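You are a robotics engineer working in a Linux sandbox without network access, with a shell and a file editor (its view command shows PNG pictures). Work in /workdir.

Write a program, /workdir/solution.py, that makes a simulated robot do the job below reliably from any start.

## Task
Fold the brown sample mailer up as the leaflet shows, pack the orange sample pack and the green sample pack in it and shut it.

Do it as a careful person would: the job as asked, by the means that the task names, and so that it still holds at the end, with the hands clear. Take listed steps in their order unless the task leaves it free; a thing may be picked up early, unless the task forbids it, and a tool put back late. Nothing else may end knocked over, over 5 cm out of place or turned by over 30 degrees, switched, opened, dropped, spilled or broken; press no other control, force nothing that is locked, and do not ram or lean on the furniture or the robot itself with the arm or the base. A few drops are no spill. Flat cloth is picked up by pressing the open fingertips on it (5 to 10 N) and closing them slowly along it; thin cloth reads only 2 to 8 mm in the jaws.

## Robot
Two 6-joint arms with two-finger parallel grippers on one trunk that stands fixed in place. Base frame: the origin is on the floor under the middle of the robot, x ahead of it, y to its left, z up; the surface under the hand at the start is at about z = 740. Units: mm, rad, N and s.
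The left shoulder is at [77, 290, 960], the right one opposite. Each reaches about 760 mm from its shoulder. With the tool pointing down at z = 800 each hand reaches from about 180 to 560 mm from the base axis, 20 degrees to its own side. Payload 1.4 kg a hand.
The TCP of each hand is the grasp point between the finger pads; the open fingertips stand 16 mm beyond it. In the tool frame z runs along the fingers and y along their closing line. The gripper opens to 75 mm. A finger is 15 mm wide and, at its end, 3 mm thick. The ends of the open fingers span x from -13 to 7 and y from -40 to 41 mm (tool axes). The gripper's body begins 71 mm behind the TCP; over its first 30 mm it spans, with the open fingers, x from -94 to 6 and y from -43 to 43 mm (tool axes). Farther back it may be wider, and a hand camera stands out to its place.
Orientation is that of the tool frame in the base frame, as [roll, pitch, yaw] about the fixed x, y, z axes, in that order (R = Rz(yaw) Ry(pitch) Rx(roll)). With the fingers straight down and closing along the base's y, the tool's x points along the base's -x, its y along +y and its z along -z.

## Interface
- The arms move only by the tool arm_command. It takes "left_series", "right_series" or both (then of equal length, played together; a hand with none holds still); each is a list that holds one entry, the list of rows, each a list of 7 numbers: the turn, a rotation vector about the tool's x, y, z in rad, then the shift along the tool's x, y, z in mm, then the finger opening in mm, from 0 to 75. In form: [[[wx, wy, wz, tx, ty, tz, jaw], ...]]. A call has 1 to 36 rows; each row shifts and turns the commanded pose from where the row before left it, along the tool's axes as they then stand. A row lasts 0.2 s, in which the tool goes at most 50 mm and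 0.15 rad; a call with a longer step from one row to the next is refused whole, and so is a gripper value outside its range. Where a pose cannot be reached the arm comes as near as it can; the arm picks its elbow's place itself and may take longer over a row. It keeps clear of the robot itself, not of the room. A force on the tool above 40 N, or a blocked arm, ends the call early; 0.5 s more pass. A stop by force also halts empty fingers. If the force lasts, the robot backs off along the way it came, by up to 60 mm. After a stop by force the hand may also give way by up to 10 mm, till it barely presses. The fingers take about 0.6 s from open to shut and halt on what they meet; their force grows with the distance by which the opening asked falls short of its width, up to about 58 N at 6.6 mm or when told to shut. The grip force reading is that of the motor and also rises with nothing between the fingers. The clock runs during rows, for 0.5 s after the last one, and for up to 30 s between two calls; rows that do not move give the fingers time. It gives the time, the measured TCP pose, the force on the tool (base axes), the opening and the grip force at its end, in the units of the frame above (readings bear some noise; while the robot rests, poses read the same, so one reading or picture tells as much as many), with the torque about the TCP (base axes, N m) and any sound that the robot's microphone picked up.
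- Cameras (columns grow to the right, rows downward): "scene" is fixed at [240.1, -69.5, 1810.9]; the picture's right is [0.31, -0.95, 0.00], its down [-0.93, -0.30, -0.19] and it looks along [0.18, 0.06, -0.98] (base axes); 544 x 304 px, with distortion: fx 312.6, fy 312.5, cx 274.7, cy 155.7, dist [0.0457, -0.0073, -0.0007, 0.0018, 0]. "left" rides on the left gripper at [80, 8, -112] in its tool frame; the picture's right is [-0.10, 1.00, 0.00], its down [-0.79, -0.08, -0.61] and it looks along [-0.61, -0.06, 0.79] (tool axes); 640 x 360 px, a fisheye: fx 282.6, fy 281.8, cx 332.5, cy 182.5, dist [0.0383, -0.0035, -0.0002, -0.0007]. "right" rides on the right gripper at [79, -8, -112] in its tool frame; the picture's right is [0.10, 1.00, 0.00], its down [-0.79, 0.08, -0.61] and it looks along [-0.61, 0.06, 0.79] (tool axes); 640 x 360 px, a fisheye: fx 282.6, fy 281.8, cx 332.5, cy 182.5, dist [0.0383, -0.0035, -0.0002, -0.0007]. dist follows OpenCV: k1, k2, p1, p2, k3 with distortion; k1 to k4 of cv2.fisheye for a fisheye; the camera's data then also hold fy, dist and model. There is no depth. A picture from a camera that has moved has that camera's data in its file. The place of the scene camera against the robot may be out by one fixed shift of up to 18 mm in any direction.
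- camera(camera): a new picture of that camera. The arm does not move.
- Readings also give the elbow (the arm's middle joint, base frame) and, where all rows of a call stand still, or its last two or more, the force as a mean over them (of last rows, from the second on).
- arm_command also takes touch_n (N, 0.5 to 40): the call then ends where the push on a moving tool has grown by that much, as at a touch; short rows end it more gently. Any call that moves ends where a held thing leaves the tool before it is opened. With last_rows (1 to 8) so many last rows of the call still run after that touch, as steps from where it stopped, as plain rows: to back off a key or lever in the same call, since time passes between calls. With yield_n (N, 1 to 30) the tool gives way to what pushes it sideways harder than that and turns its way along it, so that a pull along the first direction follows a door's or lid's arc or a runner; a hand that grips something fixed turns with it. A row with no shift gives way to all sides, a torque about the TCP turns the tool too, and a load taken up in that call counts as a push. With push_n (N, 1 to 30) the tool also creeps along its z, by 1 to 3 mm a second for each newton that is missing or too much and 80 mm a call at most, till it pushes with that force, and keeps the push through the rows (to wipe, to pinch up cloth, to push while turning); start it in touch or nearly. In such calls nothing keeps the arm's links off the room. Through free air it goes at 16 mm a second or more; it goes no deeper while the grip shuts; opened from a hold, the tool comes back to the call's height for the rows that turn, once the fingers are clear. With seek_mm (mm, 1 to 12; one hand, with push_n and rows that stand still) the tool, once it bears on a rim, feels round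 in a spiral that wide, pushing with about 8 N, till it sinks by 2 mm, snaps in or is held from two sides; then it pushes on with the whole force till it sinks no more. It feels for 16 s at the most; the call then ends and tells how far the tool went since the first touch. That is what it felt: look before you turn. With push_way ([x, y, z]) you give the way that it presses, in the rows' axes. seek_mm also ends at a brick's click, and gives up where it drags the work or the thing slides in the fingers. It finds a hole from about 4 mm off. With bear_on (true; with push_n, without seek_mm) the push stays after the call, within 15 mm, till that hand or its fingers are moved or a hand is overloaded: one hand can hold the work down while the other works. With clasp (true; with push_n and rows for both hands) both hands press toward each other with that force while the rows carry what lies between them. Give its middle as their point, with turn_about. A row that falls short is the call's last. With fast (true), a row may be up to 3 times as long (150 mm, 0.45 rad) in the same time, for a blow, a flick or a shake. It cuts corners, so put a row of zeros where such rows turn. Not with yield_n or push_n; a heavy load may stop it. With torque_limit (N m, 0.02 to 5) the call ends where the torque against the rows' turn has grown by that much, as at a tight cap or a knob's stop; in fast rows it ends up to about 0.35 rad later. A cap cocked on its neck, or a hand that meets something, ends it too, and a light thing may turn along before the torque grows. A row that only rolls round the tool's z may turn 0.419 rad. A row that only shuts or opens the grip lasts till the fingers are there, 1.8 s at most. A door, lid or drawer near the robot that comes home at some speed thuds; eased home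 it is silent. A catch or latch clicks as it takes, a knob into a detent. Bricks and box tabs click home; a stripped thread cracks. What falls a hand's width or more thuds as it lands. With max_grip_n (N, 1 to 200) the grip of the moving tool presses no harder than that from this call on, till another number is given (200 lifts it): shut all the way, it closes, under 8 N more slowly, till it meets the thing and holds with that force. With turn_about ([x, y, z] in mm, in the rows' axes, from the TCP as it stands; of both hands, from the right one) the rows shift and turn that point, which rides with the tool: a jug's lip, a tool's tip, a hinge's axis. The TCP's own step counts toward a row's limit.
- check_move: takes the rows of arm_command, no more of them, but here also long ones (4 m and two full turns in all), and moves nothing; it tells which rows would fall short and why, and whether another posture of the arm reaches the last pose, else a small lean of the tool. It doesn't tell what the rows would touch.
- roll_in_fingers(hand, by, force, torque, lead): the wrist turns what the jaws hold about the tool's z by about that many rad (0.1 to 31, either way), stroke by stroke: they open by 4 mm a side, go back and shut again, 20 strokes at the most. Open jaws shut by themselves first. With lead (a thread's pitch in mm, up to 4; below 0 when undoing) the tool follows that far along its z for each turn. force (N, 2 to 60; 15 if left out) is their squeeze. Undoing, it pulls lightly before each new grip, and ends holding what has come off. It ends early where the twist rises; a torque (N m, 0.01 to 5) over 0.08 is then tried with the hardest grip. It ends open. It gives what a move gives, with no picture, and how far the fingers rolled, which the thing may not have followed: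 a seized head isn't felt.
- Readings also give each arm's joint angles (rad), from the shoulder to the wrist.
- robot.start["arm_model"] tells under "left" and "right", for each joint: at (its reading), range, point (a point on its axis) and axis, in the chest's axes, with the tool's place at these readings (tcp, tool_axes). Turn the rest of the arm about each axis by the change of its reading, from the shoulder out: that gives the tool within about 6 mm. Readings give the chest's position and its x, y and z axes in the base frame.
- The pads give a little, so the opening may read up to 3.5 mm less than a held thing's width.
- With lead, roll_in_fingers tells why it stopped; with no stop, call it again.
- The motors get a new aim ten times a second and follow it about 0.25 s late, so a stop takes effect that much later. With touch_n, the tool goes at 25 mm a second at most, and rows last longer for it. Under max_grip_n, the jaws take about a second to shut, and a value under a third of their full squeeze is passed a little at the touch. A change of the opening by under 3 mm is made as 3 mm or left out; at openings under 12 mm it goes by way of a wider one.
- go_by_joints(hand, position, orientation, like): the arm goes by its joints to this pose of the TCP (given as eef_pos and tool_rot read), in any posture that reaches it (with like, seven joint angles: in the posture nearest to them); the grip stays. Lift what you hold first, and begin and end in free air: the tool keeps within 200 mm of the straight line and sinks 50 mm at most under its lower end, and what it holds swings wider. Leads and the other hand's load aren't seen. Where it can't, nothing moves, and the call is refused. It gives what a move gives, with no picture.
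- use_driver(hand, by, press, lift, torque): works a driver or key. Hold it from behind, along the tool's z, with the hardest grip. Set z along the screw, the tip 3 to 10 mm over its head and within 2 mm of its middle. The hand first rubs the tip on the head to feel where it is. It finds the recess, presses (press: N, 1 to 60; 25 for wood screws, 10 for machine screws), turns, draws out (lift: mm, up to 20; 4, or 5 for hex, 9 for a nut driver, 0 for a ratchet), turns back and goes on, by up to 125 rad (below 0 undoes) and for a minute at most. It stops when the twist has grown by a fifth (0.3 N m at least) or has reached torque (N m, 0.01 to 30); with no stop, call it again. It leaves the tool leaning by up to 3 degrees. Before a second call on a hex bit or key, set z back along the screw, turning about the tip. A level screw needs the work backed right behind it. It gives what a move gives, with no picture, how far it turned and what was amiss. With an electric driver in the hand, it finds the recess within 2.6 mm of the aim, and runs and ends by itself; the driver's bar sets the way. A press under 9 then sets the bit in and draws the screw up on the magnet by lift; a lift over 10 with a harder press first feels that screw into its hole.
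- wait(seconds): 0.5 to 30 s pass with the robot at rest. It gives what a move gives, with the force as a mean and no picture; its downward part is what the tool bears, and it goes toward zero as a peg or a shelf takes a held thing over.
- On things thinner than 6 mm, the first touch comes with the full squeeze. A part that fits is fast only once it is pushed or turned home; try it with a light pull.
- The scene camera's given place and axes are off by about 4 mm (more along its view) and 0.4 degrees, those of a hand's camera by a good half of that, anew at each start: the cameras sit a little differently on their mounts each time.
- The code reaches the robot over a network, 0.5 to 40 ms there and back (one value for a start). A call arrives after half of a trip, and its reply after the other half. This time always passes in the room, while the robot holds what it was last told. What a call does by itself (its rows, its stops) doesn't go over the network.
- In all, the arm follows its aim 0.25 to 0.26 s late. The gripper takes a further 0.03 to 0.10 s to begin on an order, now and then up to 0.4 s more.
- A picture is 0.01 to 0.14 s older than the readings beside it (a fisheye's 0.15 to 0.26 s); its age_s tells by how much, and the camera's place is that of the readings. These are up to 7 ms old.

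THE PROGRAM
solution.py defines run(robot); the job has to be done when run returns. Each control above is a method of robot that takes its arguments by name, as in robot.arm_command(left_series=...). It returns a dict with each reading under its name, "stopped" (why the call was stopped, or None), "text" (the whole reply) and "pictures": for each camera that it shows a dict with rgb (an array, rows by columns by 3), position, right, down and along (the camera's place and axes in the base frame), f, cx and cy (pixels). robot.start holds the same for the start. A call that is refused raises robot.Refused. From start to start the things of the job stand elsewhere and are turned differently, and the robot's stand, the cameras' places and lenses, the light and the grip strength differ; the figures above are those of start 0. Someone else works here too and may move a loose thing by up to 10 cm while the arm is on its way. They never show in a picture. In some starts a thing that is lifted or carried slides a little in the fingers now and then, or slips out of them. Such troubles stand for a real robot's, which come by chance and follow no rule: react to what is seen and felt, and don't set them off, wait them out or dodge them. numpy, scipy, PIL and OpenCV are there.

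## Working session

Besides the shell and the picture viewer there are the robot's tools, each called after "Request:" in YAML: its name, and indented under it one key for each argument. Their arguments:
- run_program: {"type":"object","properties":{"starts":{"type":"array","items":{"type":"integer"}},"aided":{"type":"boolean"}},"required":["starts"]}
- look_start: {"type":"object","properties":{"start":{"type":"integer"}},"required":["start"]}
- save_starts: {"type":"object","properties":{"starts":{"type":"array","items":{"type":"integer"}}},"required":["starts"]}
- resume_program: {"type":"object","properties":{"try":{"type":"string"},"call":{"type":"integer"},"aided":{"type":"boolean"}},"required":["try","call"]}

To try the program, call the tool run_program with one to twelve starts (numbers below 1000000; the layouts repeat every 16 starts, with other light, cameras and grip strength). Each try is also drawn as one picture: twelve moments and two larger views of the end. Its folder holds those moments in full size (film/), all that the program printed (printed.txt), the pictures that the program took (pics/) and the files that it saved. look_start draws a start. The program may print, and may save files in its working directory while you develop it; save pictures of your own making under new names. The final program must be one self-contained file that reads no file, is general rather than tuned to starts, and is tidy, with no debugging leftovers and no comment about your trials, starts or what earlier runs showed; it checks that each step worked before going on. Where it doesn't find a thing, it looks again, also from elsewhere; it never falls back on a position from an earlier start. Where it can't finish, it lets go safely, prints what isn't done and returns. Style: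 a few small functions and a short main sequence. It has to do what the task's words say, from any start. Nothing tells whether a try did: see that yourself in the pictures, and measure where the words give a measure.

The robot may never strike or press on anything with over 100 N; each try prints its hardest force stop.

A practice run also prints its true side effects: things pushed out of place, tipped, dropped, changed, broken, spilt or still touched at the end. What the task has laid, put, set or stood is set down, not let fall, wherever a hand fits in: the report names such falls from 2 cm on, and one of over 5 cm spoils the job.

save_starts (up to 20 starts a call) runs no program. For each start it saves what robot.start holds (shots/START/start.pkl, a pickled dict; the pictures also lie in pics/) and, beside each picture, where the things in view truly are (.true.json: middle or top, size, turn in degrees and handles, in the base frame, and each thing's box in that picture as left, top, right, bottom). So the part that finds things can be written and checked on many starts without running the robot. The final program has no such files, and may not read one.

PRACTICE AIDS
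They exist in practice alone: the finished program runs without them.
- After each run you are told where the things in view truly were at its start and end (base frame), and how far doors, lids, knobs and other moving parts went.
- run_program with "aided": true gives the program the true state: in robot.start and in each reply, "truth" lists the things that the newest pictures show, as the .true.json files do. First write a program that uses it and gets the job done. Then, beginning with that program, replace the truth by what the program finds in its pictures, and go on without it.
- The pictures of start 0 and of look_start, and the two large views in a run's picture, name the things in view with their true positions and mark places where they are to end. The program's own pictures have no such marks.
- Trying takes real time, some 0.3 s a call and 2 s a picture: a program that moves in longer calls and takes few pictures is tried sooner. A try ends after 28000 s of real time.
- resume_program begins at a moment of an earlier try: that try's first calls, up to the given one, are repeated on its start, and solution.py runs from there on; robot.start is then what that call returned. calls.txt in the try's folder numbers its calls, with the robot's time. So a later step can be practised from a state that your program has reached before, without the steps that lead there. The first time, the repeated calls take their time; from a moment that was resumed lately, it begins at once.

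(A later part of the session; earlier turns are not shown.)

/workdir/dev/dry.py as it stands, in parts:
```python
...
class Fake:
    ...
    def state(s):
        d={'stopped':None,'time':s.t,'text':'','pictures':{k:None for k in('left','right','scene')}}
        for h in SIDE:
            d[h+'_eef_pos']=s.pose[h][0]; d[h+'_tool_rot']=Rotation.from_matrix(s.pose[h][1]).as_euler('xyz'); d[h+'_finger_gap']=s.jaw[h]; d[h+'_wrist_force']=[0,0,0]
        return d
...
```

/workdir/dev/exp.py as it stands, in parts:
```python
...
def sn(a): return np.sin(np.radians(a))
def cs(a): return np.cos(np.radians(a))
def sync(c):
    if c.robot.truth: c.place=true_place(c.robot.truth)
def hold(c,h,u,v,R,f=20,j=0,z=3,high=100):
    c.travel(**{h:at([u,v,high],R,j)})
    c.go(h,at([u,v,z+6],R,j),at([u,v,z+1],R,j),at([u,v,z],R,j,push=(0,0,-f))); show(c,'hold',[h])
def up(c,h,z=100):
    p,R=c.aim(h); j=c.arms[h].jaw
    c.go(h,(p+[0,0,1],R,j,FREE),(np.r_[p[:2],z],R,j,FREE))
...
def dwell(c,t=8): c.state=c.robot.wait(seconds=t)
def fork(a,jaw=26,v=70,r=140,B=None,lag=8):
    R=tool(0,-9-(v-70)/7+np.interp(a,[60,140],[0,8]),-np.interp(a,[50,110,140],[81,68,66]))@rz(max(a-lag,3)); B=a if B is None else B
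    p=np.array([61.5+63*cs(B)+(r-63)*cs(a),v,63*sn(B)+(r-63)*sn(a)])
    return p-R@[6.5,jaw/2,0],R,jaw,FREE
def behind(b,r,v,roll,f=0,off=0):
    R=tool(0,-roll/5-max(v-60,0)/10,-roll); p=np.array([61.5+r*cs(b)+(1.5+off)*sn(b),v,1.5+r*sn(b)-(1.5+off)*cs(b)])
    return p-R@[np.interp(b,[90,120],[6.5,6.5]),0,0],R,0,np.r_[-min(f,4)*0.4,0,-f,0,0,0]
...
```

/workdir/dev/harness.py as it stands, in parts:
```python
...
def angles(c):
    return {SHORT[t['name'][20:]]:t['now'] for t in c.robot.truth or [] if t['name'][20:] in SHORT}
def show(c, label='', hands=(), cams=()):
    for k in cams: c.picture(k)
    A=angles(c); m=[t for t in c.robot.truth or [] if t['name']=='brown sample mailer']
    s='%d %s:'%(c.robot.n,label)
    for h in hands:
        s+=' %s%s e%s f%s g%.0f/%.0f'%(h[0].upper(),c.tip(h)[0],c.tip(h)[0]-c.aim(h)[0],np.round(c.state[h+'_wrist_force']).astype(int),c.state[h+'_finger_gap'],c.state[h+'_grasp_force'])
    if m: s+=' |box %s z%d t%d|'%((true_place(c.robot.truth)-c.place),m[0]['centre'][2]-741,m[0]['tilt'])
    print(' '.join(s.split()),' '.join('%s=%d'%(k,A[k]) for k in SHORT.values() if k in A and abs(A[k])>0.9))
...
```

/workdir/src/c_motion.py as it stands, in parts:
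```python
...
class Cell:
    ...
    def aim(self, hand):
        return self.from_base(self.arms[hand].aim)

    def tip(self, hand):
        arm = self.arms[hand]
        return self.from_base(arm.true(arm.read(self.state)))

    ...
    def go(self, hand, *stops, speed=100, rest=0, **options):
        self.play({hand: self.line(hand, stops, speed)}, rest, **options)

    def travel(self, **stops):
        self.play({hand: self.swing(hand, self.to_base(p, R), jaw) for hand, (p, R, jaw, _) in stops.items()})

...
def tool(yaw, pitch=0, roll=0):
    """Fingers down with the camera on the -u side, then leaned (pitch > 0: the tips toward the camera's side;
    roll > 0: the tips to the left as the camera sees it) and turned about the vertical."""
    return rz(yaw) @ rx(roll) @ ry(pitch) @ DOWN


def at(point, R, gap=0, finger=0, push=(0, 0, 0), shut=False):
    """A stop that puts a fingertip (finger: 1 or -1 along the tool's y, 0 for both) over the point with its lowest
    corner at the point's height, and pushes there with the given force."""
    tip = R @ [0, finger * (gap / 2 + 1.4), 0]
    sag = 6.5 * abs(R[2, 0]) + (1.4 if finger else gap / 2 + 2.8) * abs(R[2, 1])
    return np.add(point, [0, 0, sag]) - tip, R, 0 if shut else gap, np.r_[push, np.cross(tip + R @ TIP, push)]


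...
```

```bash
cd /workdir && cat src/b_vision.py dev/harness.py dev/build.py dev/dry.py dev/Q.py dev/e.py; cat dev/p.sh; cat dev/tidy.py dev/crop.py
```

```text
# ---------------------------------------------------------------- the flat blank
# Mailer frame: origin on the table under the middle of the floor panel, u toward the lid, v to the left.

HALF_OUTLINE = [(-113.5, 3), (-117, 8), (-124, 10), (-124, 94), (-122.2, 94.5), (-119.6, 127.3), (-106.3, 151.3),
                (-68, 151.3), (-65, 148), (-63, 148), (-63, 161), (-59.1, 161.1), (-56, 227.8), (-46, 227.8),
                (-45, 231), (-21, 231), (-20, 227.8), (20, 227.8), (21, 231), (45, 231), (46, 227.8), (56, 227.8),
                (59.1, 161.1), (63, 161), (63, 148), (65, 148), (68, 151.3), (106.3, 151.3), (119.9, 127.3),
                (122.4, 94.5), (127.5, 93), (129, 98), (138, 112.5), (157.5, 129.2), (178.3, 140.4),
                (218.2, 140.4), (237.4, 87.3), (244, 86), (244.1, 82.8), (284, 81.8), (295, 74.6), (300.4, 62.5)]
OUTLINE = np.r_[HALF_OUTLINE, np.array(HALF_OUTLINE)[::-1] * [1, -1]]
SLOT = np.array([(-12.3, -2.2), (12.3, -2.2), (12.3, 2.2), (-12.3, 2.2)])
SLOTS = [SLOT + (u, v) for u in (-32.3, 32.3) for v in (-90.9, 90.9)]
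MOUNT = {"left": (np.array([80.3, 7.8, -112]), turn(np.radians([-28.43, -31.39, 91.8]))),
         "right": (np.array([79.2, -8.5, -112]), turn(np.radians([-30.57, -27.74, 81.1])))}


def edge_samples(polygons, step=4.0):
    """Points along the polygons' sides, and the directions there that lead off the card."""
    points, normals = [], []
    for polygon in polygons:
        for a, b in zip(polygon, np.roll(polygon, -1, 0)):
            n = int(norm(b - a) // step)
            for i in range(n):
                points.append([*(a + (b - a) * (i + 0.5) / n), CARD])
                normals.append(np.array([a[1] - b[1], b[0] - a[0], 0]) / norm(b - a))
    return np.array(points), np.array(normals)


def camera_mount(hand, pics):
    """The camera's pose in the tool frame, from where it sees the two open fingertips."""
    grey = np.max([p["rgb"].mean(2) for p in pics], 0).astype(np.float32)
    tips = []
    for y in (-39.6, 39.6):
        u, v = project(pics[0], MOUNT[hand], [6.5, y, 15.3]).astype(int)
        window = cv2.resize(grey[v - 22:v + 23, u - 22:u + 23], None, fx=5, fy=5, interpolation=cv2.INTER_CUBIC)
        dark = (window < (np.median(window) + window.min()) / 2).astype(np.uint8)
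        _, labels, stats, _ = cv2.connectedComponentsWithStats(dark)
        rows, cols = np.nonzero(labels == 1 + stats[1:, 4].argmax())
        near = (rows > rows.min() + 5) & (rows < rows.min() + 25)
        tips.append([u - 22.4 + cols[near].mean() / 5, v - 22.4 + rows.min() / 5])
    d = rays(pics[0], MOUNT[hand], tips)
    depth = np.linalg.lstsq(np.c_[-d[0], d[1]], [0, 79.2, 0], rcond=None)[0]
    return [6.5, 0, 15.3] - depth @ d / 2, MOUNT[hand][1]


def brownness(rgb):
    c = rgb.astype(np.float32)
    return (c[..., 0] - c[..., 2]) / (c.sum(-1) + 60)


def find_blank(pic, pose):
    """Rough place (x, y, yaw) of the flat blank in one picture, and how well its shape matches there."""
    res = 5.0
    xs, ys = np.arange(-150, 950, res), np.arange(-700, 700, res)
    view = top_view(pic, pose, xs, ys, TABLE + CARD)
    brown, seen = brownness(view), view.max(2) > 70
    brown = (np.clip((brown - np.percentile(brown[seen], 40)) / 0.05, 0, 1) * 2 - 1) * seen
    best = (-1, None)
    for yaw in range(-180, 180, 3):
        shape = cv2.fillPoly(np.zeros((141, 141), np.uint8),
                             [np.round((OUTLINE @ rz(yaw)[:2, :2].T)[:, ::-1] / res + 70).astype(np.int32)], 1)
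        rim = cv2.dilate(shape, np.ones((9, 9))) - shape
        score = cv2.matchTemplate(brown.astype(np.float32), np.float32(shape / shape.sum() - rim / rim.sum()),
                                  cv2.TM_CCORR) / 2
        i, j = np.unravel_index(score.argmax(), score.shape)
        if score[i, j] > best[0]:
            best = score[i, j], np.array([xs[i + 70], ys[j + 70], yaw])
    return best[1], best[0]


def match_edges(pic, pose, points, normals, reach):
    """For each model point the strongest brown-to-grey step within reach pixels along its normal."""
    c = cv2.GaussianBlur(pic["rgb"].astype(np.float32), (0, 0), 0.7)
    dark = cv2.morphologyEx(np.uint8(c[..., 0] < 110), cv2.MORPH_OPEN, np.ones((7, 7)))
    warmth = np.where(cv2.dilate(dark, np.ones((9, 9))), np.nan, c[..., 0] - c[..., 2])
    uv = project(pic, pose, points)
    n = (project(pic, pose, points + np.cross(normals, [0, 0, 1])) - uv)[:, ::-1] * [-1, 1]
    n *= (np.sign(((project(pic, pose, points + normals) - uv) * n).sum(1)) / norm(n, axis=1))[:, None]
    s = np.arange(-reach - 2, reach + 2.01, 0.5)
    X = uv[:, None] + n[:, None] * s[:, None]
    w = map_coordinates(warmth, [X[..., 1], X[..., 0]], order=1, cval=np.nan)
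    step = np.nan_to_num(w[:, :-6] + w[:, 1:-5] + w[:, 2:-4] - w[:, 4:-2] - w[:, 5:-1] - w[:, 6:]) / 3
    i, k = np.arange(len(uv)), step[:, 1:-1].argmax(1) + 1
    a, b, c = step[i, k - 1], step[i, k], step[i, k + 1]
    offset = s[3 + k] + 0.25 * np.clip((c - a) / np.maximum(2 * b - a - c, 1e-6), -1, 1)
    return uv + n * offset[:, None], n, (b > 12) & (b >= np.maximum(a, c)) & (np.minimum(a, c) > 0)


def fit_camera(pic, pose, points, normals, reaches=(40, 25, 15, 8, 4, 2)):
    """Camera pose in the mailer frame that lays the model's edges on the picture's; also the matches."""
    for reach in reaches:
        uv, n, ok = match_edges(pic, pose, points, normals, reach)

        def moved(x):
            return pose[0] + x[:3], turn(x[3:] / 300) @ pose[1]

        fit = least_squares(lambda x: np.r_[((project(pic, moved(x), points[ok]) - uv[ok]) * n[ok]).sum(1), x * 0.02],
                            np.zeros(6), loss="cauchy", f_scale=reach / 6)
        pose = moved(fit.x)
    ok[ok] = abs(fit.fun[:-6]) < 1
    return pose, (points[ok], uv[ok], n[ok])


# ================= DEV HARNESS
import pickle, base64, traceback
np.set_printoptions(precision=1, suppress=True, linewidth=200)
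REF={'left outer wall':(0,98.2),'right outer wall':(0,-98.2),'back wall':(61.5,0),'front wall':(-61.5,0)}
SHORT={'left outer wall':'Lo','left wall top':'Lt','left inner wall':'Li','right outer wall':'Ro','right wall top':'Rt','right inner wall':'Ri','front wall':'F','back wall':'B','left front ear':'LFe','right front ear':'RFe','left back ear':'LBe','right back ear':'RBe','lid':'lid','left lid wing':'Lw','right lid wing':'Rw','tuck flap':'T'}
class Spy:
    def __init__(s, robot, n=0):
        s.r=robot; s.start=robot.start; s.n=n; s.Refused=robot.Refused; s.truth=robot.start.get('truth'); s.pics=[]; s.cell=None; s.log=[]
    def __getattr__(s, name):
        def f(**kw):
            r=getattr(s.r,name)(**kw); s.n+=1
            if r.get('truth'): s.truth=r['truth']
            for k in r:
                if not k.startswith(('left_','right_','chest','left joints','right joints')) and k not in('time','text','truth','pictures','stops so far') and not k.startswith('stopped in') and r[k]: print('  [call %d %s: %s]'%(s.n,k,str(r[k])[:62]))
            for l in r.get('text','').split('\n'):
                if re.search('sound|hear|click|thud|microph',l) and 'truth' not in l: print('  [call %d %s]'%(s.n,l[:150]))
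            if name=='arm_command': s.log.append(dict(n=s.n,state={k:v for k,v in r.items() if k not in('pictures','text')},told={h:a.told for h,a in s.cell.arms.items()},hands=[k[:-7] for k in kw if 'series' in k]))
            if name=='camera':
                c=s.cell; h=kw['camera']
                s.pics.append(dict(n=s.n,cam=h,pic=r['pictures'][h],truth=r.get('truth'),cell=dump(c)))
            return r
        return f
def dump(c):
    d={k:v for k,v in c.__dict__.items() if k not in('robot','arms','state')}
    return pickle.dumps((d,{h:a.__dict__ for h,a in c.arms.items()},{k:v for k,v in c.state.items() if k not in('pictures','text','truth')}))
def true_place(truth):
    a=[];b=[]
    for t in truth or []:
        if t['name'][20:] in REF: a.append(REF[t['name'][20:]]); b.append(t['pivot'][:2])
        if t['name']=='brown sample mailer': m=t
    if not truth: return None
    if len(a)<3: return np.array([*m['centre'][:2],m['yaw']+90])
    a=np.array(a)@[1,1j];b=np.array(b)@[1,1j]; w=np.angle(((b-b.mean())*np.conj(a-a.mean())).sum()); c=b.mean()-np.exp(1j*w)*a.mean()
    return np.array([c.real,c.imag,np.degrees(w)])
def angles(c):
    return {SHORT[t['name'][20:]]:t['now'] for t in c.robot.truth or [] if t['name'][20:] in SHORT}
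def show(c, label='', hands=(), cams=()):
    for k in cams: c.picture(k)
    A=angles(c); m=[t for t in c.robot.truth or [] if t['name']=='brown sample mailer']
    s='%d %s:'%(c.robot.n,label)
    for h in hands:
        s+=' %s%s e%s f%s g%.0f/%.0f'%(h[0].upper(),c.tip(h)[0],c.tip(h)[0]-c.aim(h)[0],np.round(c.state[h+'_wrist_force']).astype(int),c.state[h+'_finger_gap'],c.state[h+'_grasp_force'])
    if m: s+=' |box %s z%d t%d|'%((true_place(c.robot.truth)-c.place),m[0]['centre'][2]-741,m[0]['tilt'])
    print(' '.join(s.split()),' '.join('%s=%d'%(k,A[k]) for k in SHORT.values() if k in A and abs(A[k])>0.9))
def run_stages(robot, stages, saved=None):
    spy=Spy(robot); c=Cell(spy); spy.cell=c; ck={}
    if saved:
        n,blob=pickle.loads(base64.b64decode(saved)); d,arms,st=pickle.loads(blob)
        c.__dict__.update(d); spy.n=n; c.state=st
        for h in arms: c.arms[h].__dict__.update(arms[h])
    try:
        for name in stages:
            print('==',name,'call',spy.n,'t',c.state['time'])
            eval(name if '(' in name else name+'(c)')
            c.state=spy.wait(seconds=0.5)
            ck[name]=(spy.n,dump(c)); show(c,'after '+name)
    except Exception:
        print(traceback.format_exc()[-900:])
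    pickle.dump(ck,open('ck.pkl','wb')); pickle.dump(spy.pics,open('pics.pkl','wb')); pickle.dump(spy.log,open('log.pkl','wb'))
# usage: build.py [-r rundir stage] stage1 stage2 ...
import sys,glob,pickle,base64,os
a=sys.argv[1:]; saved=None
if a[0]=='-r':
    ck=pickle.load(open(glob.glob(f'runs/{a[1]}*')[0]+'/ck.pkl','rb')); print('resume',os.path.basename(glob.glob(f'runs/{a[1]}*')[0]),'call',ck[a[2]][0])
    saved=base64.b64encode(pickle.dumps(ck[a[2]])).decode(); a=a[3:]
s=''.join(open(f).read() for f in sorted(glob.glob('src/*.py'))+['dev/harness.py','dev/exp.py'])
s+=f'\ndef run(robot):\n    run_stages(robot,{a!r},{saved!r})\n'
compile(s,'solution.py','exec'); open('solution.py','w').write(s)
if saved and not os.environ.get('NODRY'):
    G={'__name__':'x'}; exec(open('dev/dry.py').read(),G); G['dry'](a,saved=saved)
# ideal robot; prints limits and clearances.  usage: dry.py x y yaw stage...
exec(open('/workdir/dev/load.py').read()); exec(open('/workdir/dev/model.py').read()); exec(open('/workdir/dev/exp.py').read())
import collections
GRID={}
for _n,(_,_,_,_o) in PANELS.items():
    _o=np.array(_o,np.float32); _g=[(u,v,1.5) for u in np.arange(-130,305,9.) for v in np.arange(-230,231,9.) if cv2.pointPolygonTest(_o,(u,v),False)>0]
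    GRID[_n]=np.r_[np.array(_g).reshape(-1,3),edge_samples([_o.astype(float)],5)[0]]
class Fake:
    Refused=Exception; truth=None; n=0; dry=True; cell=None
    def __init__(s):
        s.pose={h:(np.array([290.0,420*SIDE[h],970]),DOWN) for h in SIDE}; s.jaw={h:75 for h in SIDE}; s.t=0; s.start=s.state(); s.worst={}
    def state(s):
        d={'stopped':None,'time':s.t,'text':'','pictures':{k:None for k in('left','right','scene')}}
        for h in SIDE:
            d[h+'_eef_pos']=s.pose[h][0]; d[h+'_tool_rot']=Rotation.from_matrix(s.pose[h][1]).as_euler('xyz'); d[h+'_finger_gap']=s.jaw[h]; d[h+'_wrist_force']=[0,0,0]
        return d
    def arm_command(s,**kw):
        hs=[h for h in SIDE if h+'_series' in kw]; s.n+=1; s.t+=0.5; c=s.cell
        P={n:compose(c.frame(),p) for n,p in fold(getattr(c,'angles',{})).items() if n}; X={n:GRID[n]@P[n][1].T+P[n][0] for n in P}; X={n:x for n,x in X.items() if x[:,2].max()>TABLE+25}
        for i in range(len(kw[hs[0]+'_series'][0])):
            s.t+=0.2; w={}
            for h in hs:
                r=kw[h+'_series'][0][i]; s.pose[h]=compose(s.pose[h],(np.array(r[3:6]),turn(r[:3]))); s.jaw[h]=r[6]
                w['body']=min(w.get('body',999),body_gap(SIDE[h],s.pose[h],r[6])); w['room'+h[0]]=joints_for(SIDE[h],s.pose[h])[1]
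                true=c.arms[h].aims.pop(0); w['table']=min(w.get('table',999),table_gap(SIDE[h],true,r[6])+6)
                a,b,rad=arm_caps(SIDE[h],true,r[6])
                for n,x in X.items():
                    D=segd(a[:,None],b[:,None],x[None],x[None])-rad[:,None]; k=D.min(1).argmin()
                    w[h[0]+('fin' if k<6 else 'cam' if k in(11,12) else 'body')+':'+n]=D.min()+9
            w['arm']=arm_gap(s.pose['left'],s.jaw['left'],s.pose['right'],s.jaw['right'])
            for k in w: s.worst[k]=min(s.worst.get(k,999),w[k])
        return s.state()
    def wait(s,seconds): s.t+=seconds; return s.state()
    def camera(s,camera): return s.state()
_row=Arm.row
def row(s,pose,jaw,load): s.__dict__.setdefault('aims',[]).append(pose); return _row(s,pose,jaw,load)
Arm.row=row
Cell.settle=lambda *a,**k:None
def show(c,label='',hands=(),cams=()):
    bad={k:int(v)-9*(':' in k)-6*(k=='table') for k,v in c.robot.worst.items() if v<(12 if k[:4]!='room' else 5)}
    if bad: print(label,str(bad).replace("'",''))
    c.robot.worst={}
def angles(c): return collections.defaultdict(float)
def dry(stages,place=None,saved=None):
    c=Cell(Fake()); c.robot.cell=c
    if saved:
        n,blob=pickle.loads(base64.b64decode(saved)); d,arms,st=pickle.loads(blob); c.__dict__.update(d)
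        for h in arms: c.arms[h].__dict__.update(arms[h]); c.robot.pose[h]=c.arms[h].told; c.robot.jaw[h]=c.arms[h].jaw
        c.state=c.robot.state()
    else: c.place=np.array(place,float)
    for name in stages: eval(name if '(' in name else name+'(c)'); show(c,'end '+name)
    print('time',round(c.robot.t))
if __name__=='__main__': dry(sys.argv[4:],sys.argv[1:4])
exec(open('/workdir/dev/load.py').read()); exec(open('/workdir/dev/model.py').read())
sn=lambda a:np.sin(np.radians(a)); cs=lambda a:np.cos(np.radians(a))
def Q(st,s=1,pl=(380,0,0)):
    p,R,j,_=st; P=compose((np.array([pl[0],pl[1],740.]),rz(pl[2])),(p-R@TIP,R)); q,r=joints_for(s,P); return '%s r%d b%d t%d'%(q.round().astype(int),r,body_gap(s,P,j),table_gap(s,P,j))
if __name__=='__main__':
  for nm in ('tool(90,45)','ry(-15)@tool(90,45)','ry(-25)@tool(80,45)','ry(-15)@tool(70,45)'):
    print(nm); R=eval(nm)
    for a,r in((8,200),(45,200),(90,200),(125,200),(125,100)): print('  ',a,Q(at([61.5+r*cs(a),55,r*sn(a)],R)))
GRID={}
for _n,(_,_,_,_o) in PANELS.items():
    _o=np.array(_o,np.float32); _g=[(u,v,1.5) for u in np.arange(-130,305,5.) for v in np.arange(-230,231,5.) if cv2.pointPolygonTest(_o,(u,v),False)>0]
    GRID[_n]=np.r_[np.array(_g).reshape(-1,3),edge_samples([_o.astype(float)],3)[0]-[0,0,1.5]]
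def C(st,ang,s=1,pl=(380,0,0),lim=6):
    p,R,j,_=st; F=(np.array([pl[0],pl[1],740.]),rz(pl[2])); a,b,rad=arm_caps(s,compose(F,(p-R@TIP,R)),j); out={}
    for n,q in fold(ang).items():
        if not n: continue
        q=compose(F,q); x=GRID[n]@q[1].T+q[0]; D=segd(a[:,None],b[:,None],x[None],x[None])-rad[:,None]; k=D.min(1).argmin()
        if D.min()<lim: out[('fin' if k<6 else 'cam' if k in(11,12) else 'body')+':'+n]=int(round(D.min()))
    return Q(st,s,pl)+' '+str(out).replace("'",'')
# e.py place hand 'angles' expr...
__name__='x'; exec(open('/workdir/dev/Q.py').read()); exec(open('/workdir/dev/exp.py').read())
pl=eval(sys.argv[1]); s=SIDE[sys.argv[2]]; A=eval(sys.argv[3])
for e in sys.argv[4:]: print(e,C(eval(e),A,s,pl))
#!/bin/bash
# p.sh run [from [to]] : printed lines without the noise
grep -v '^==' /workdir/runs/$1*/printed.txt | grep -v ' after ' | sed -n "${2:-1},${3:-999}p" | cut -c1-${4:-230}
import ast,sys
s=open('dev/exp.py').read(); t=ast.parse(s); last={}
for n in t.body: last[n.name if isinstance(n,ast.FunctionDef) else ast.unparse(n)]=ast.get_source_segment(s,n)
for k in sys.argv[1:]: last.pop(k)
open('dev/exp.py','w').write('\n'+'\n'.join(last.values())+'\n')
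import sys,cv2,numpy as np
# usage: crop.py cols scale x0 y0 x1 y1 files...  (crop in the upright picture) -> v/a.png
cols,sc=int(sys.argv[1]),float(sys.argv[2]); x0,y0,x1,y1=map(int,sys.argv[3:7]); ims=[]
for f in sys.argv[7:]:
    im=cv2.imread(f)
    if 'left' in f or 'right' in f: im=im[::-1,::-1].copy()
    im=cv2.resize(im[y0:y1,x0:x1],None,fx=sc,fy=sc,interpolation=cv2.INTER_CUBIC if sc>=1 else cv2.INTER_AREA)
    cv2.putText(im,f.split('/')[-1][:-4],(3,14),0,0.5,(0,0,255),1); ims.append(im)
while len(ims)%cols: ims.append(np.zeros_like(ims[0]))
cv2.imwrite('v/a.png',np.vstack([np.hstack(ims[i:i+cols]) for i in range(0,len(ims),cols)]))
```

```bash
cd /workdir && ls runs | tail -30; ls runs/065*/; grep -n "def front_hard" -A14 runs/055*/solution.py
```

```text
038_start15
039_start15
040_start15
041_start15
042_start15
043_start15
044_start15
045_start15
046_start15
047_start15
048_start15
049_start15
050_start15
051_start15
052_start15
053_start15
054_start15
055_start15
056_start10
056_start14
056_start31
057_start15
058_start15
059_start15
060_start15
061_start15
062_start15
063_start15
064_start15
065_start15
calls.txt
ck.pkl
film
film.png
log.pkl
pics
pics.pkl
printed.txt
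solution.py
677:def front_hard(c):
678-    sync(c); h='right'; v=-25; R=tool(90,-35,-12)
679-    c.travel(right=at([-135,v,50],R),left=at([0,200,130],tool(-90,-35)))
680-    hold(c,'left',25,45,tool(-90,-35),25,high=70); sync(c)
681-    def arc(a,f=5):
682-        w=np.clip((a-60)/40,0,1); r=62-14*w
683-        return at([-61.5-r*cs(a)-4*sn(a),v,max(1,1.5+r*sn(a)-14*(1-w)-2*cs(a)*w)],R,push=f*np.array([(1-w+w*sn(a))*min(1,5/f),0,w*cs(a)]))
684-    c.go(h,at([-131,v,2],R)); c.go(h,*[arc(a) for a in np.arange(10,146,5)],speed=40); show(c,'over',[h],[h])
685-    c.go(h,arc(150,10),arc(160,15),speed=30); show(c,'over',[h],[h])
686-    c.go(h,arc(170,20),speed=30); show(c,'over',[h],[h])
687-    c.state=c.robot.wait(seconds=30); show(c,'dwell',[h],[h])
688-    c.go(h,*[(arc(a)[0]-[8,0,-8],R,0,FREE) for a in np.arange(145,55,-10)],speed=80); show(c,'out',[h],[h]); c.angles.update(front=73)
689-    c.state=c.robot.wait(seconds=10); show(c,'later',[h],[h])
690-    up(c,h); up(c,'left')
691:def front_hard(c):
692-    sync(c); h='right'; v=-25; R=tool(90,-35,-12)
693-    c.travel(right=at([-135,v,50],R),left=at([0,200,130],tool(-90,-35)))
694-    hold(c,'left',25,45,tool(-90,-35),25,high=70); sync(c)
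695-    def arc(a,f=5):
696-        w=np.clip((a-60)/40,0,1); r=62-14*w
697-        return at([-61.5-r*cs(a)-4*sn(a),v,max(1,1.5+r*sn(a)-14*(1-w)-2*cs(a)*w)],R,push=f*np.array([(1-w+w*sn(a))*min(1,5/f),0,w*cs(a)]))
698-    c.go(h,at([-131,v,2],R)); a0=10
699-    for top,dw in ((145,0),(145,30),(145,30),(145,90),(153,0),(153,30)):
700-        c.go(h,*[arc(a,5+max(0,a-145)) for a in np.linspace(a0,top,12)],speed=40); a0=60
701-        show(c,'over',[],[h])
702-        for _ in range(dw//30): c.state=c.robot.wait(seconds=30)
703-        if dw: show(c,'dwell %d'%dw,[],[h])
704-        c.go(h,*[(arc(a)[0]-[8,0,-8],R,0,FREE) for a in np.arange(145,55,-10)],speed=80); show(c,'out',[],[h])
705-
```

View /workdir/runs/065_start15/film.png

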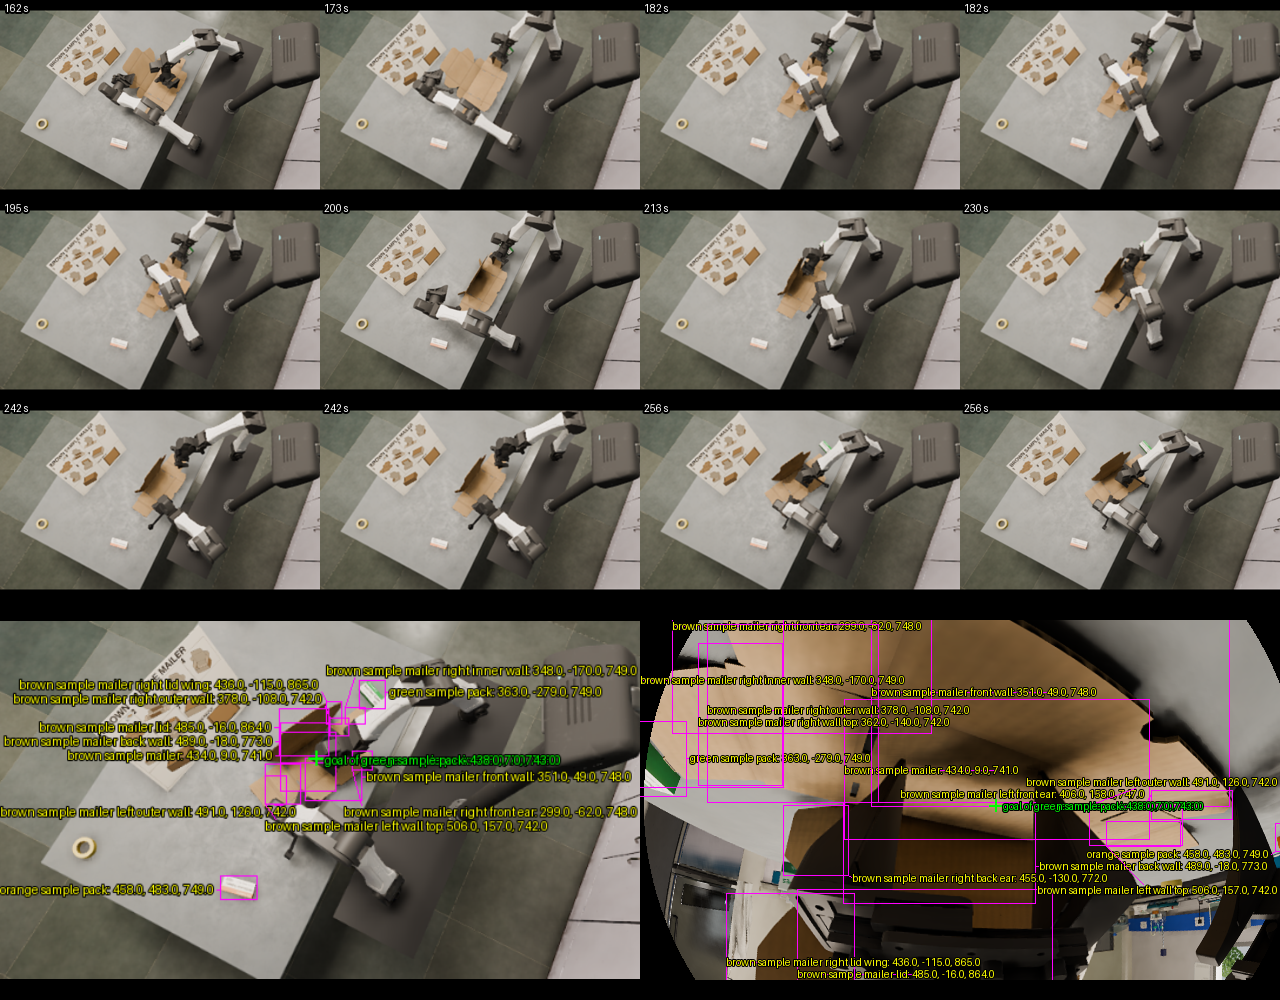

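View /workdir/start0/pics/000_scene.png

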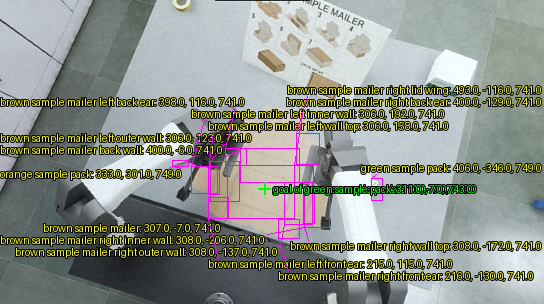

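```bash
cd /workdir && cat >> dev/exp.py <<'EOF'
def front1(c,top=157):
    h='right'; v=-25; R=tool(90,-35,-12); c.angles.update(back=48)
    c.go('left',fork(40,40),fork(40,40,190),speed=150); up(c,h,50); sync(c)
    c.travel(right=at([-135,v,50],R),left=at([20,220,130],tool(-45,-35)))
    hold(c,'left',25,45,tool(-90,-35),25,high=70); sync(c)
    def P(a,f=5,off=0):
        w=np.clip((a-60)/40,0,1); r=62-14*w
        return at([-61.5-r*cs(a)-(4+off)*sn(a),v,max(1,1.5+r*sn(a)-14*(1-w)-(2+off)*cs(a)*w)],R,push=np.array([(1-w+w*sn(a))*min(f,5),0,f*w*cs(a)]))
    c.go(h,at([-131,v,10],R)); c.go(h,at([-131,v,2],R),*[P(a) for a in np.arange(10,141,5)],speed=50); show(c,'over',[h],[h])
    press_wall(c,h,P,top,-1)
    c.go(h,*[P(a,0,8) for a in np.arange(145,75,-10)],speed=80); c.angles.update(front=92)
    up(c,h); show(c,'out',[h],[h])
def press_wall(c,h,P,top,end):
    for f in np.arange(6,26,1.):
        c.go(h,P(top,f),speed=30)
        u,_,z=c.tip(h)[0]; z+=0.43*c.state[h+'_wrist_force'][2]; u0,_,z0=c.aim(h)[0]
        miss=np.degrees(((z-z0)*-cs(top)+end*(u-u0)*sn(top))/48); print('%.0f'%miss,end=' ')
        if miss<1: break
    show(c,'pressed',[h],[h]); c.go(h,P(top,min(f,7))); dwell(c,7); show(c,'dwelt',[h],[h])
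def back2(c,top=157):
    h='right'; R=tool(88,-45)
    hold(c,h,-14,-156,R,22,58,high=100); sync(c); h='left'; up(c,h,60); c.go(h,at([20,200,130],tool(-60,-35)),speed=200)
    c.travel(left=behind(42,205,190,78)); c.go(h,behind(36,200,110,78),behind(36,200,55,78))
    c.go(h,*[behind(b,np.interp(b,[90,135],[200,170]),np.interp(b,[100,135],[55,20]),np.interp(b,[50,85,130],[78,65,12])) for b in range(40,136,5)],speed=110); show(c,'over',[h]); c.angles.update(back=135)
    c.go(h,behind(136,90,-20,12,2),behind(137,52,-30,12,4),speed=60,rest=2); c.angles.update(back=153)
    press_wall(c,h,lambda b,f:behind(b,48,-30,12,f),top,1); c.angles.update(back=92)
    c.go(h,behind(135,60,-30,12),behind(130,170,20,12),*[behind(b,200,55,np.interp(b,[50,85,130],[78,65,12])) for b in range(120,69,-10)],behind(70,200,150,65),speed=150); show(c,'out',[],['left','scene'])
EOF
python3 dev/tidy.py rails poke crease_side side_prep spot; python3 dev/build.py -r 057 back1 front1 back2
```

```text
resume 057_start15 call 95
-8 over {lfin:tuck: -3}
-17 pressed {lfin:back: -1, lfin:lid: 2}
dwelt {lfin:back: -1}
out {lbody:lid: -28, lbody:tuck: -30, lfin:tuck: -3}
time 65
```

Request:
resume_program:
  try: "057_start15"
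  call: 95
  aided: true

```text
start 15: the program ran to its end; ended at 240 s after 43 calls; force stops 0; side effects: sample mailer right roll is still touched; picture: runs/066_start15/film.png
truly, at the start (base frame, mm): brown sample mailer middle [391.0, 93.0, 741.0], turned -108.0 degrees; orange sample pack middle [458.0, 483.0, 749.0], turned 11.0 degrees; brown sample mailer inside top [394.0, 92.0, 743.0], turned -108.0 degrees; green sample pack middle [363.0, -279.0, 749.0], turned 155.0 degrees; brown sample mailer right inner wall middle [331.0, -96.0, 741.0], turned to 0.0 degrees (shut 90.0, open 0.0); brown sample mailer right wall top middle [341.0, -64.0, 741.0], turned to 0.0 degrees (shut 90.0, open 0.0); brown sample mailer right outer wall middle [352.0, -31.0, 741.0], turned to 0.0 degrees (shut 90.0, open 0.0); brown sample mailer left front ear middle [340.0, 238.0, 741.0], turned to -0.0 degrees (shut 90.0, open 0.0); brown sample mailer right front ear middle [266.0, 4.0, 741.0], turned to -0.0 degrees (shut 90.0, open 0.0); brown sample mailer right back ear middle [441.0, -51.0, 741.0], turned to 0.0 degrees (shut 90.0, open 0.0); brown sample mailer left outer wall middle [430.0, 217.0, 741.0], turned to 0.0 degrees (shut 90.0, open 0.0); brown sample mailer front wall middle [302.0, 121.0, 741.0], turned to 0.0 degrees (shut 90.0, open 0.0); brown sample mailer left wall top middle [440.0, 251.0, 741.0], turned to 0.0 degrees (shut 90.0, open 0.0); brown sample mailer left inner wall middle [451.0, 283.0, 741.0], turned to 0.0 degrees (shut 90.0, open 0.0); brown sample mailer right lid wing middle [534.0, -68.0, 741.0], turned to 0.0 degrees (shut 90.0, open 0.0); brown sample mailer left back ear middle [515.0, 183.0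, 741.0], turned to 0.0 degrees (shut 90.0, open 0.0)
truly, at the end (base frame, mm): brown sample mailer middle [399.0, 28.0, 742.0], turned -94.0 degrees; orange sample pack middle [458.0, 483.0, 749.0], turned 11.0 degrees; brown sample mailer inside top [403.0, 28.0, 743.0], turned -94.0 degrees; green sample pack middle [363.0, -279.0, 749.0], turned 155.0 degrees; brown sample mailer right wall top middle [389.0, -136.0, 741.0], turned to 0.0 degrees (shut 90.0, open 0.0); brown sample mailer right inner wall middle [386.0, -170.0, 749.0], turned to 13.4 degrees (shut 90.0, open 0.0); brown sample mailer right outer wall middle [391.0, -101.0, 741.0], turned to -0.0 degrees (shut 90.0, open 0.0); brown sample mailer right front ear middle [316.0, -85.0, 772.0], turned to -33.3 degrees (shut 90.0, open 0.0); brown sample mailer right back ear middle [478.0, -99.0, 757.0], turned to 1.2 degrees (shut 90.0, open 0.0); brown sample mailer left lid wing middle [575.0, 128.0, 803.0], turned to 1.2 degrees (shut 90.0, open 0.0); brown sample mailer front wall middle [339.0, 32.0, 773.0], turned to 92.5 degrees (shut 90.0, open 0.0); brown sample mailer left back ear middle [494.0, 145.0, 757.0], turned to -0.0 degrees (shut 90.0, open 0.0); brown sample mailer back wall middle [488.0, 23.0, 757.0], turned to 29.9 degrees (shut 90.0, open 0.0); brown sample mailer right lid wing middle [561.0, -93.0, 803.0], turned to 0.0 degrees (shut 90.0, open 0.0); brown sample mailer lid middle [567.0, 17.0, 802.0], turned to -0.7 degrees (shut 90.0, open 0.0); brown sample mailer tuck flap middle [644.0, 13.0, 845.0], turned to 0.0 degrees (shut 90.0, open 0.0)
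truly, parts that move: brown sample mailer right inner wall turns from 90 (shut) to 0 (open) degrees: 0 at the start, 0 to 13.4 on the way, 13.4 at the end; brown sample mailer right wall top turns from 90 (shut) to 0 (open) degrees: 0 at the start, -0.2 to 0 on the way, 0 at the end; brown sample mailer right outer wall turns from 90 (shut) to 0 (open) degrees: 0 at the start, 0 to 0.7 on the way, -0 at the end; brown sample mailer left front ear turns from 90 (shut) to 0 (open) degrees: -0 at the start, -60.6 to 0.1 on the way, -33.3 at the end; brown sample mailer right front ear turns from 90 (shut) to 0 (open) degrees: -0 at the start, -60.6 to -0 on the way, -33.3 at the end; brown sample mailer right back ear turns from 90 (shut) to 0 (open) degrees: 0 at the start, 0 to 1.2 on the way, 1.2 at the end; brown sample mailer left outer wall turns from 90 (shut) to 0 (open) degrees: 0 at the start, 0 to 0.6 on the way, 0.5 at the end; brown sample mailer front wall turns from 90 (shut) to 0 (open) degrees: 0 at the start, 0 to 155.4 on the way, 92.5 at the end
== front1 call 95 t 163.1
100 hold: L[12. 51.5 -4.6] e[-13. 6.5 -11.3] f[ 3 1 29] g0/43 |box [0. 0. 0.] z0 t0| Li=13 F=11 B=36 Lw=1
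103 over: R[-23.7 -23. 38.5] e[3.6 2. 0.3] f[-7 -3 7] g0/41 |box [0.5 0. 0.2] z0 t0| Li=13 F=137 B=36 LFe=-3 RFe=-3 Lw=1
13 9 7 6 4 4 4 2 1 0 114 pressed: R[-16.7 -23.2 22.7] e[ 2.1 1.8 -3.6] f[-2 0 11] g0/41 |box [0.5 0. 0.2] z0 t0| Li=13 F=155 B=36 LFe=-59 RFe=-59 Lw=1
117 dwelt: R[-15.5 -21.9 24.4] e[ 3.3 3.1 -1.9] f[-2 -1 6] g0/41 |box [0.5 0. 0.2] z0 t0| Li=13 F=155 B=36 LFe=-60 RFe=-60 Lw=1
120 out: R[-74.9 -20.4 103.1] e[3.2 4.6 3.1] f[ 1 -1 -2] g0/41 |box [0.5 0. 0.2] z0 t0| Li=13 F=92 B=36 LFe=-33 RFe=-33 Lw=1
121 after front1: |box [0.5 0. 0.2] z0 t0| Li=13 F=92 B=36 LFe=-33 RFe=-33 Lw=1
== back2 call 121 t 202.2
123 hold: R[ -21.6 -159.4 0.7] e[-7.6 -3.4 -6.9] f[-5 -5 28] g58/0 |box [0.5 0. 0.2] z0 t0| Li=13 Ri=13 F=92 B=36 LFe=-33 RFe=-33
128 over: L[-53.2 21.3 122.7] e[-2.1 1.2 -0.3] f[ 3 -1 0] g0/43 |box [0. 0. 0.] z1 t0| Lt=-1 Ri=13 F=92 B=29 LFe=-33 RFe=-33 RBe=1
-13 131 pressed: L[ 14.1 -21. 14. ] e[-10.3 8.9 -7.9] f[0 1 2] g0/43 |box [0. 0. 0.] z1 t0| Ri=13 F=92 B=29 LFe=-33 RFe=-33 RBe=1
134 dwelt: L[ 14.8 -21.5 13. ] e[-9.6 8.5 -8.9] f[0 1 1] g0/44 |box [0. 0. 0.] z1 t0| Ri=13 F=92 B=29 LFe=-33 RFe=-33 RBe=1
137 out: |box [ 0.1 0. -0.1] z1 t0| Ri=13 F=92 B=29 RFe=-33 RBe=1 Lw=1
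138 after back2: |box [ 0.1 0. -0.1] z1 t0| Ri=13 F=92 B=29 RFe=-33 RBe=1 Lw=1
```

```bash
cd /workdir && sed -i 's/c.travel(left=behind(42,205,190,78)); c.go(h,behind(36,200,110,78),behind(36,200,55,78))/c.travel(left=behind(32,195,190,78)); c.go(h,behind(25,195,150,78),behind(25,195,55,78))/; s/for b in range(40,136,5)\],speed=110)/for b in range(30,136,5)],speed=110)/' dev/exp.py && python3 dev/build.py -r 066 front1 back2
```

```text
resume 066_start15 call 121
over {lfin:tuck: -3}
-17 pressed {lfin:back: -1, lfin:lid: 2}
dwelt {lfin:back: -1}
out {lbody:lid: -28, lbody:tuck: -30, lfin:tuck: -3}
time 35
```

Request:
resume_program:
  try: "066_start15"
  call: 121
  aided: true

```text
start 15: the program ran to its end; ended at 244 s after 23 calls; force stops 0; side effects: sample mailer right side is still touched; sample mailer right roll is still touched; picture: runs/067_start15/film.png
truly, at the start (base frame, mm): brown sample mailer middle [391.0, 93.0, 741.0], turned -108.0 degrees; orange sample pack middle [458.0, 483.0, 749.0], turned 11.0 degrees; brown sample mailer inside top [394.0, 92.0, 743.0], turned -108.0 degrees; green sample pack middle [363.0, -279.0, 749.0], turned 155.0 degrees; brown sample mailer right inner wall middle [331.0, -96.0, 741.0], turned to 0.0 degrees (shut 90.0, open 0.0); brown sample mailer right wall top middle [341.0, -64.0, 741.0], turned to 0.0 degrees (shut 90.0, open 0.0); brown sample mailer right outer wall middle [352.0, -31.0, 741.0], turned to 0.0 degrees (shut 90.0, open 0.0); brown sample mailer left front ear middle [340.0, 238.0, 741.0], turned to -0.0 degrees (shut 90.0, open 0.0); brown sample mailer right front ear middle [266.0, 4.0, 741.0], turned to -0.0 degrees (shut 90.0, open 0.0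); brown sample mailer right back ear middle [441.0, -51.0, 741.0], turned to 0.0 degrees (shut 90.0, open 0.0); brown sample mailer left outer wall middle [430.0, 217.0, 741.0], turned to 0.0 degrees (shut 90.0, open 0.0); brown sample mailer front wall middle [302.0, 121.0, 741.0], turned to 0.0 degrees (shut 90.0, open 0.0); brown sample mailer left wall top middle [440.0, 251.0, 741.0], turned to 0.0 degrees (shut 90.0, open 0.0); brown sample mailer left inner wall middle [451.0, 283.0, 741.0], turned to 0.0 degrees (shut 90.0, open 0.0); brown sample mailer right lid wing middle [534.0, -68.0, 741.0], turned to 0.0 degrees (shut 90.0, open 0.0); brown sample mailer left back ear middle [515.0, 183.0, 741.0], turned to 0.0 degrees (shut 90.0, open 0.0)
truly, at the end (base frame, mm): brown sample mailer middle [399.0, 28.0, 742.0], turned -94.0 degrees; orange sample pack middle [458.0, 483.0, 749.0], turned 11.0 degrees; brown sample mailer inside top [403.0, 28.0, 743.0], turned -94.0 degrees; green sample pack middle [363.0, -279.0, 749.0], turned 155.0 degrees; brown sample mailer right wall top middle [388.0, -136.0, 741.0], turned to 0.3 degrees (shut 90.0, open 0.0); brown sample mailer right inner wall middle [386.0, -170.0, 749.0], turned to 13.4 degrees (shut 90.0, open 0.0); brown sample mailer right outer wall middle [391.0, -101.0, 741.0], turned to -0.0 degrees (shut 90.0, open 0.0); brown sample mailer right front ear middle [310.0, -84.0, 769.0], turned to -33.3 degrees (shut 90.0, open 0.0); brown sample mailer right back ear middle [466.0, -92.0, 774.0], turned to -39.2 degrees (shut 90.0, open 0.0); brown sample mailer left lid wing middle [450.0, 136.0, 864.0], turned to -0.0 degrees (shut 90.0, open 0.0); brown sample mailer right lid wing middle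 [436.0, -85.0, 864.0], turned to -0.0 degrees (shut 90.0, open 0.0); brown sample mailer front wall middle [332.0, 32.0, 772.0], turned to 80.6 degrees (shut 90.0, open 0.0); brown sample mailer left back ear middle [481.0, 140.0, 774.0], turned to -39.2 degrees (shut 90.0, open 0.0); brown sample mailer back wall middle [456.0, 25.0, 773.0], turned to 97.7 degrees (shut 90.0, open 0.0); brown sample mailer tuck flap middle [430.0, 26.0, 950.0], turned to 0.3 degrees (shut 90.0, open 0.0); brown sample mailer lid middle [443.0, 26.0, 863.0], turned to 0.7 degrees (shut 90.0, open 0.0)
truly, parts that move: brown sample mailer right inner wall turns from 90 (shut) to 0 (open) degrees: 0 at the start, 0 to 13.4 on the way, 13.4 at the end; brown sample mailer right wall top turns from 90 (shut) to 0 (open) degrees: 0 at the start, -0.2 to 0.3 on the way, 0.3 at the end; brown sample mailer right outer wall turns from 90 (shut) to 0 (open) degrees: 0 at the start, 0 to 0.7 on the way, -0 at the end; brown sample mailer left front ear turns from 90 (shut) to 0 (open) degrees: -0 at the start, -60.6 to 0.1 on the way, -33.3 at the end; brown sample mailer right front ear turns from 90 (shut) to 0 (open) degrees: -0 at the start, -60.6 to -0 on the way, -33.3 at the end; brown sample mailer right back ear turns from 90 (shut) to 0 (open) degrees: 0 at the start, -70.3 to 0 on the way, -39.2 at the end; brown sample mailer left outer wall turns from 90 (shut) to 0 (open) degrees: 0 at the start, 0 to 0.6 on the way, 0.1 at the end; brown sample mailer front wall turns from 90 (shut) to 0 (open) degrees: 0 at the start, 0 to 155.4 on the way, 80.6 at the end
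== back2 call 121 t 202.2
123 hold: R[ -20.7 -160.1 0.7] e[-6.7 -4.1 -6.9] f[-4 -4 27] g58/0 |box [0.5 0. 0.2] z0 t0| Li=13 Ri=13 F=92 B=36 LFe=-33 RFe=-33
128 over: L[-49.2 19.2 125.1] e[ 2. -0.8 2. ] f[1 0 2] g0/43 |box [ 0.1 0. -0.1] z1 t0| Ri=13 F=92 B=128 LFe=-33 RFe=-33 lid=8 Lw=1
17 15 12 12 8 6 0 137 pressed: L[ 8.6 -25.5 19.7] e[-15.8 4.4 -2.2] f[ 1 1 22] g0/43 |box [ 0.1 0. -0.1] z0 t0| Ri=13 F=80 B=158 RFe=-33 LBe=-61 RBe=-61 lid=-7
140 dwelt: L[ 8.7 -25.9 19.7] e[-15.7 4.1 -2.2] f[-2 2 13] g0/43 |box [ 0.1 0. -0.1] z0 t0| Ri=13 F=80 B=159 RFe=-33 LBe=-70 RBe=-70 lid=-9
143 out: |box [-0.3 0. 0.1] z1 t0| Ri=13 F=80 B=97 RFe=-33 LBe=-39 RBe=-39
144 after back2: |box [-0.3 0. 0.1] z1 t0| Ri=13 F=80 B=97 RFe=-33 LBe=-39 RBe=-39
```

```bash
cd /workdir && python3 dev/build.py -r 067 back2 know "clear(c,'right')" "ears(c,'left')"
```

```text
resume 067_start15 call 144
ear {lfin:front: 0, lfin:left front ear: -3}
ear {lfin:back: 2, lfin:left back ear: -7}
out {lfin:left back ear: -3}
time 49
```

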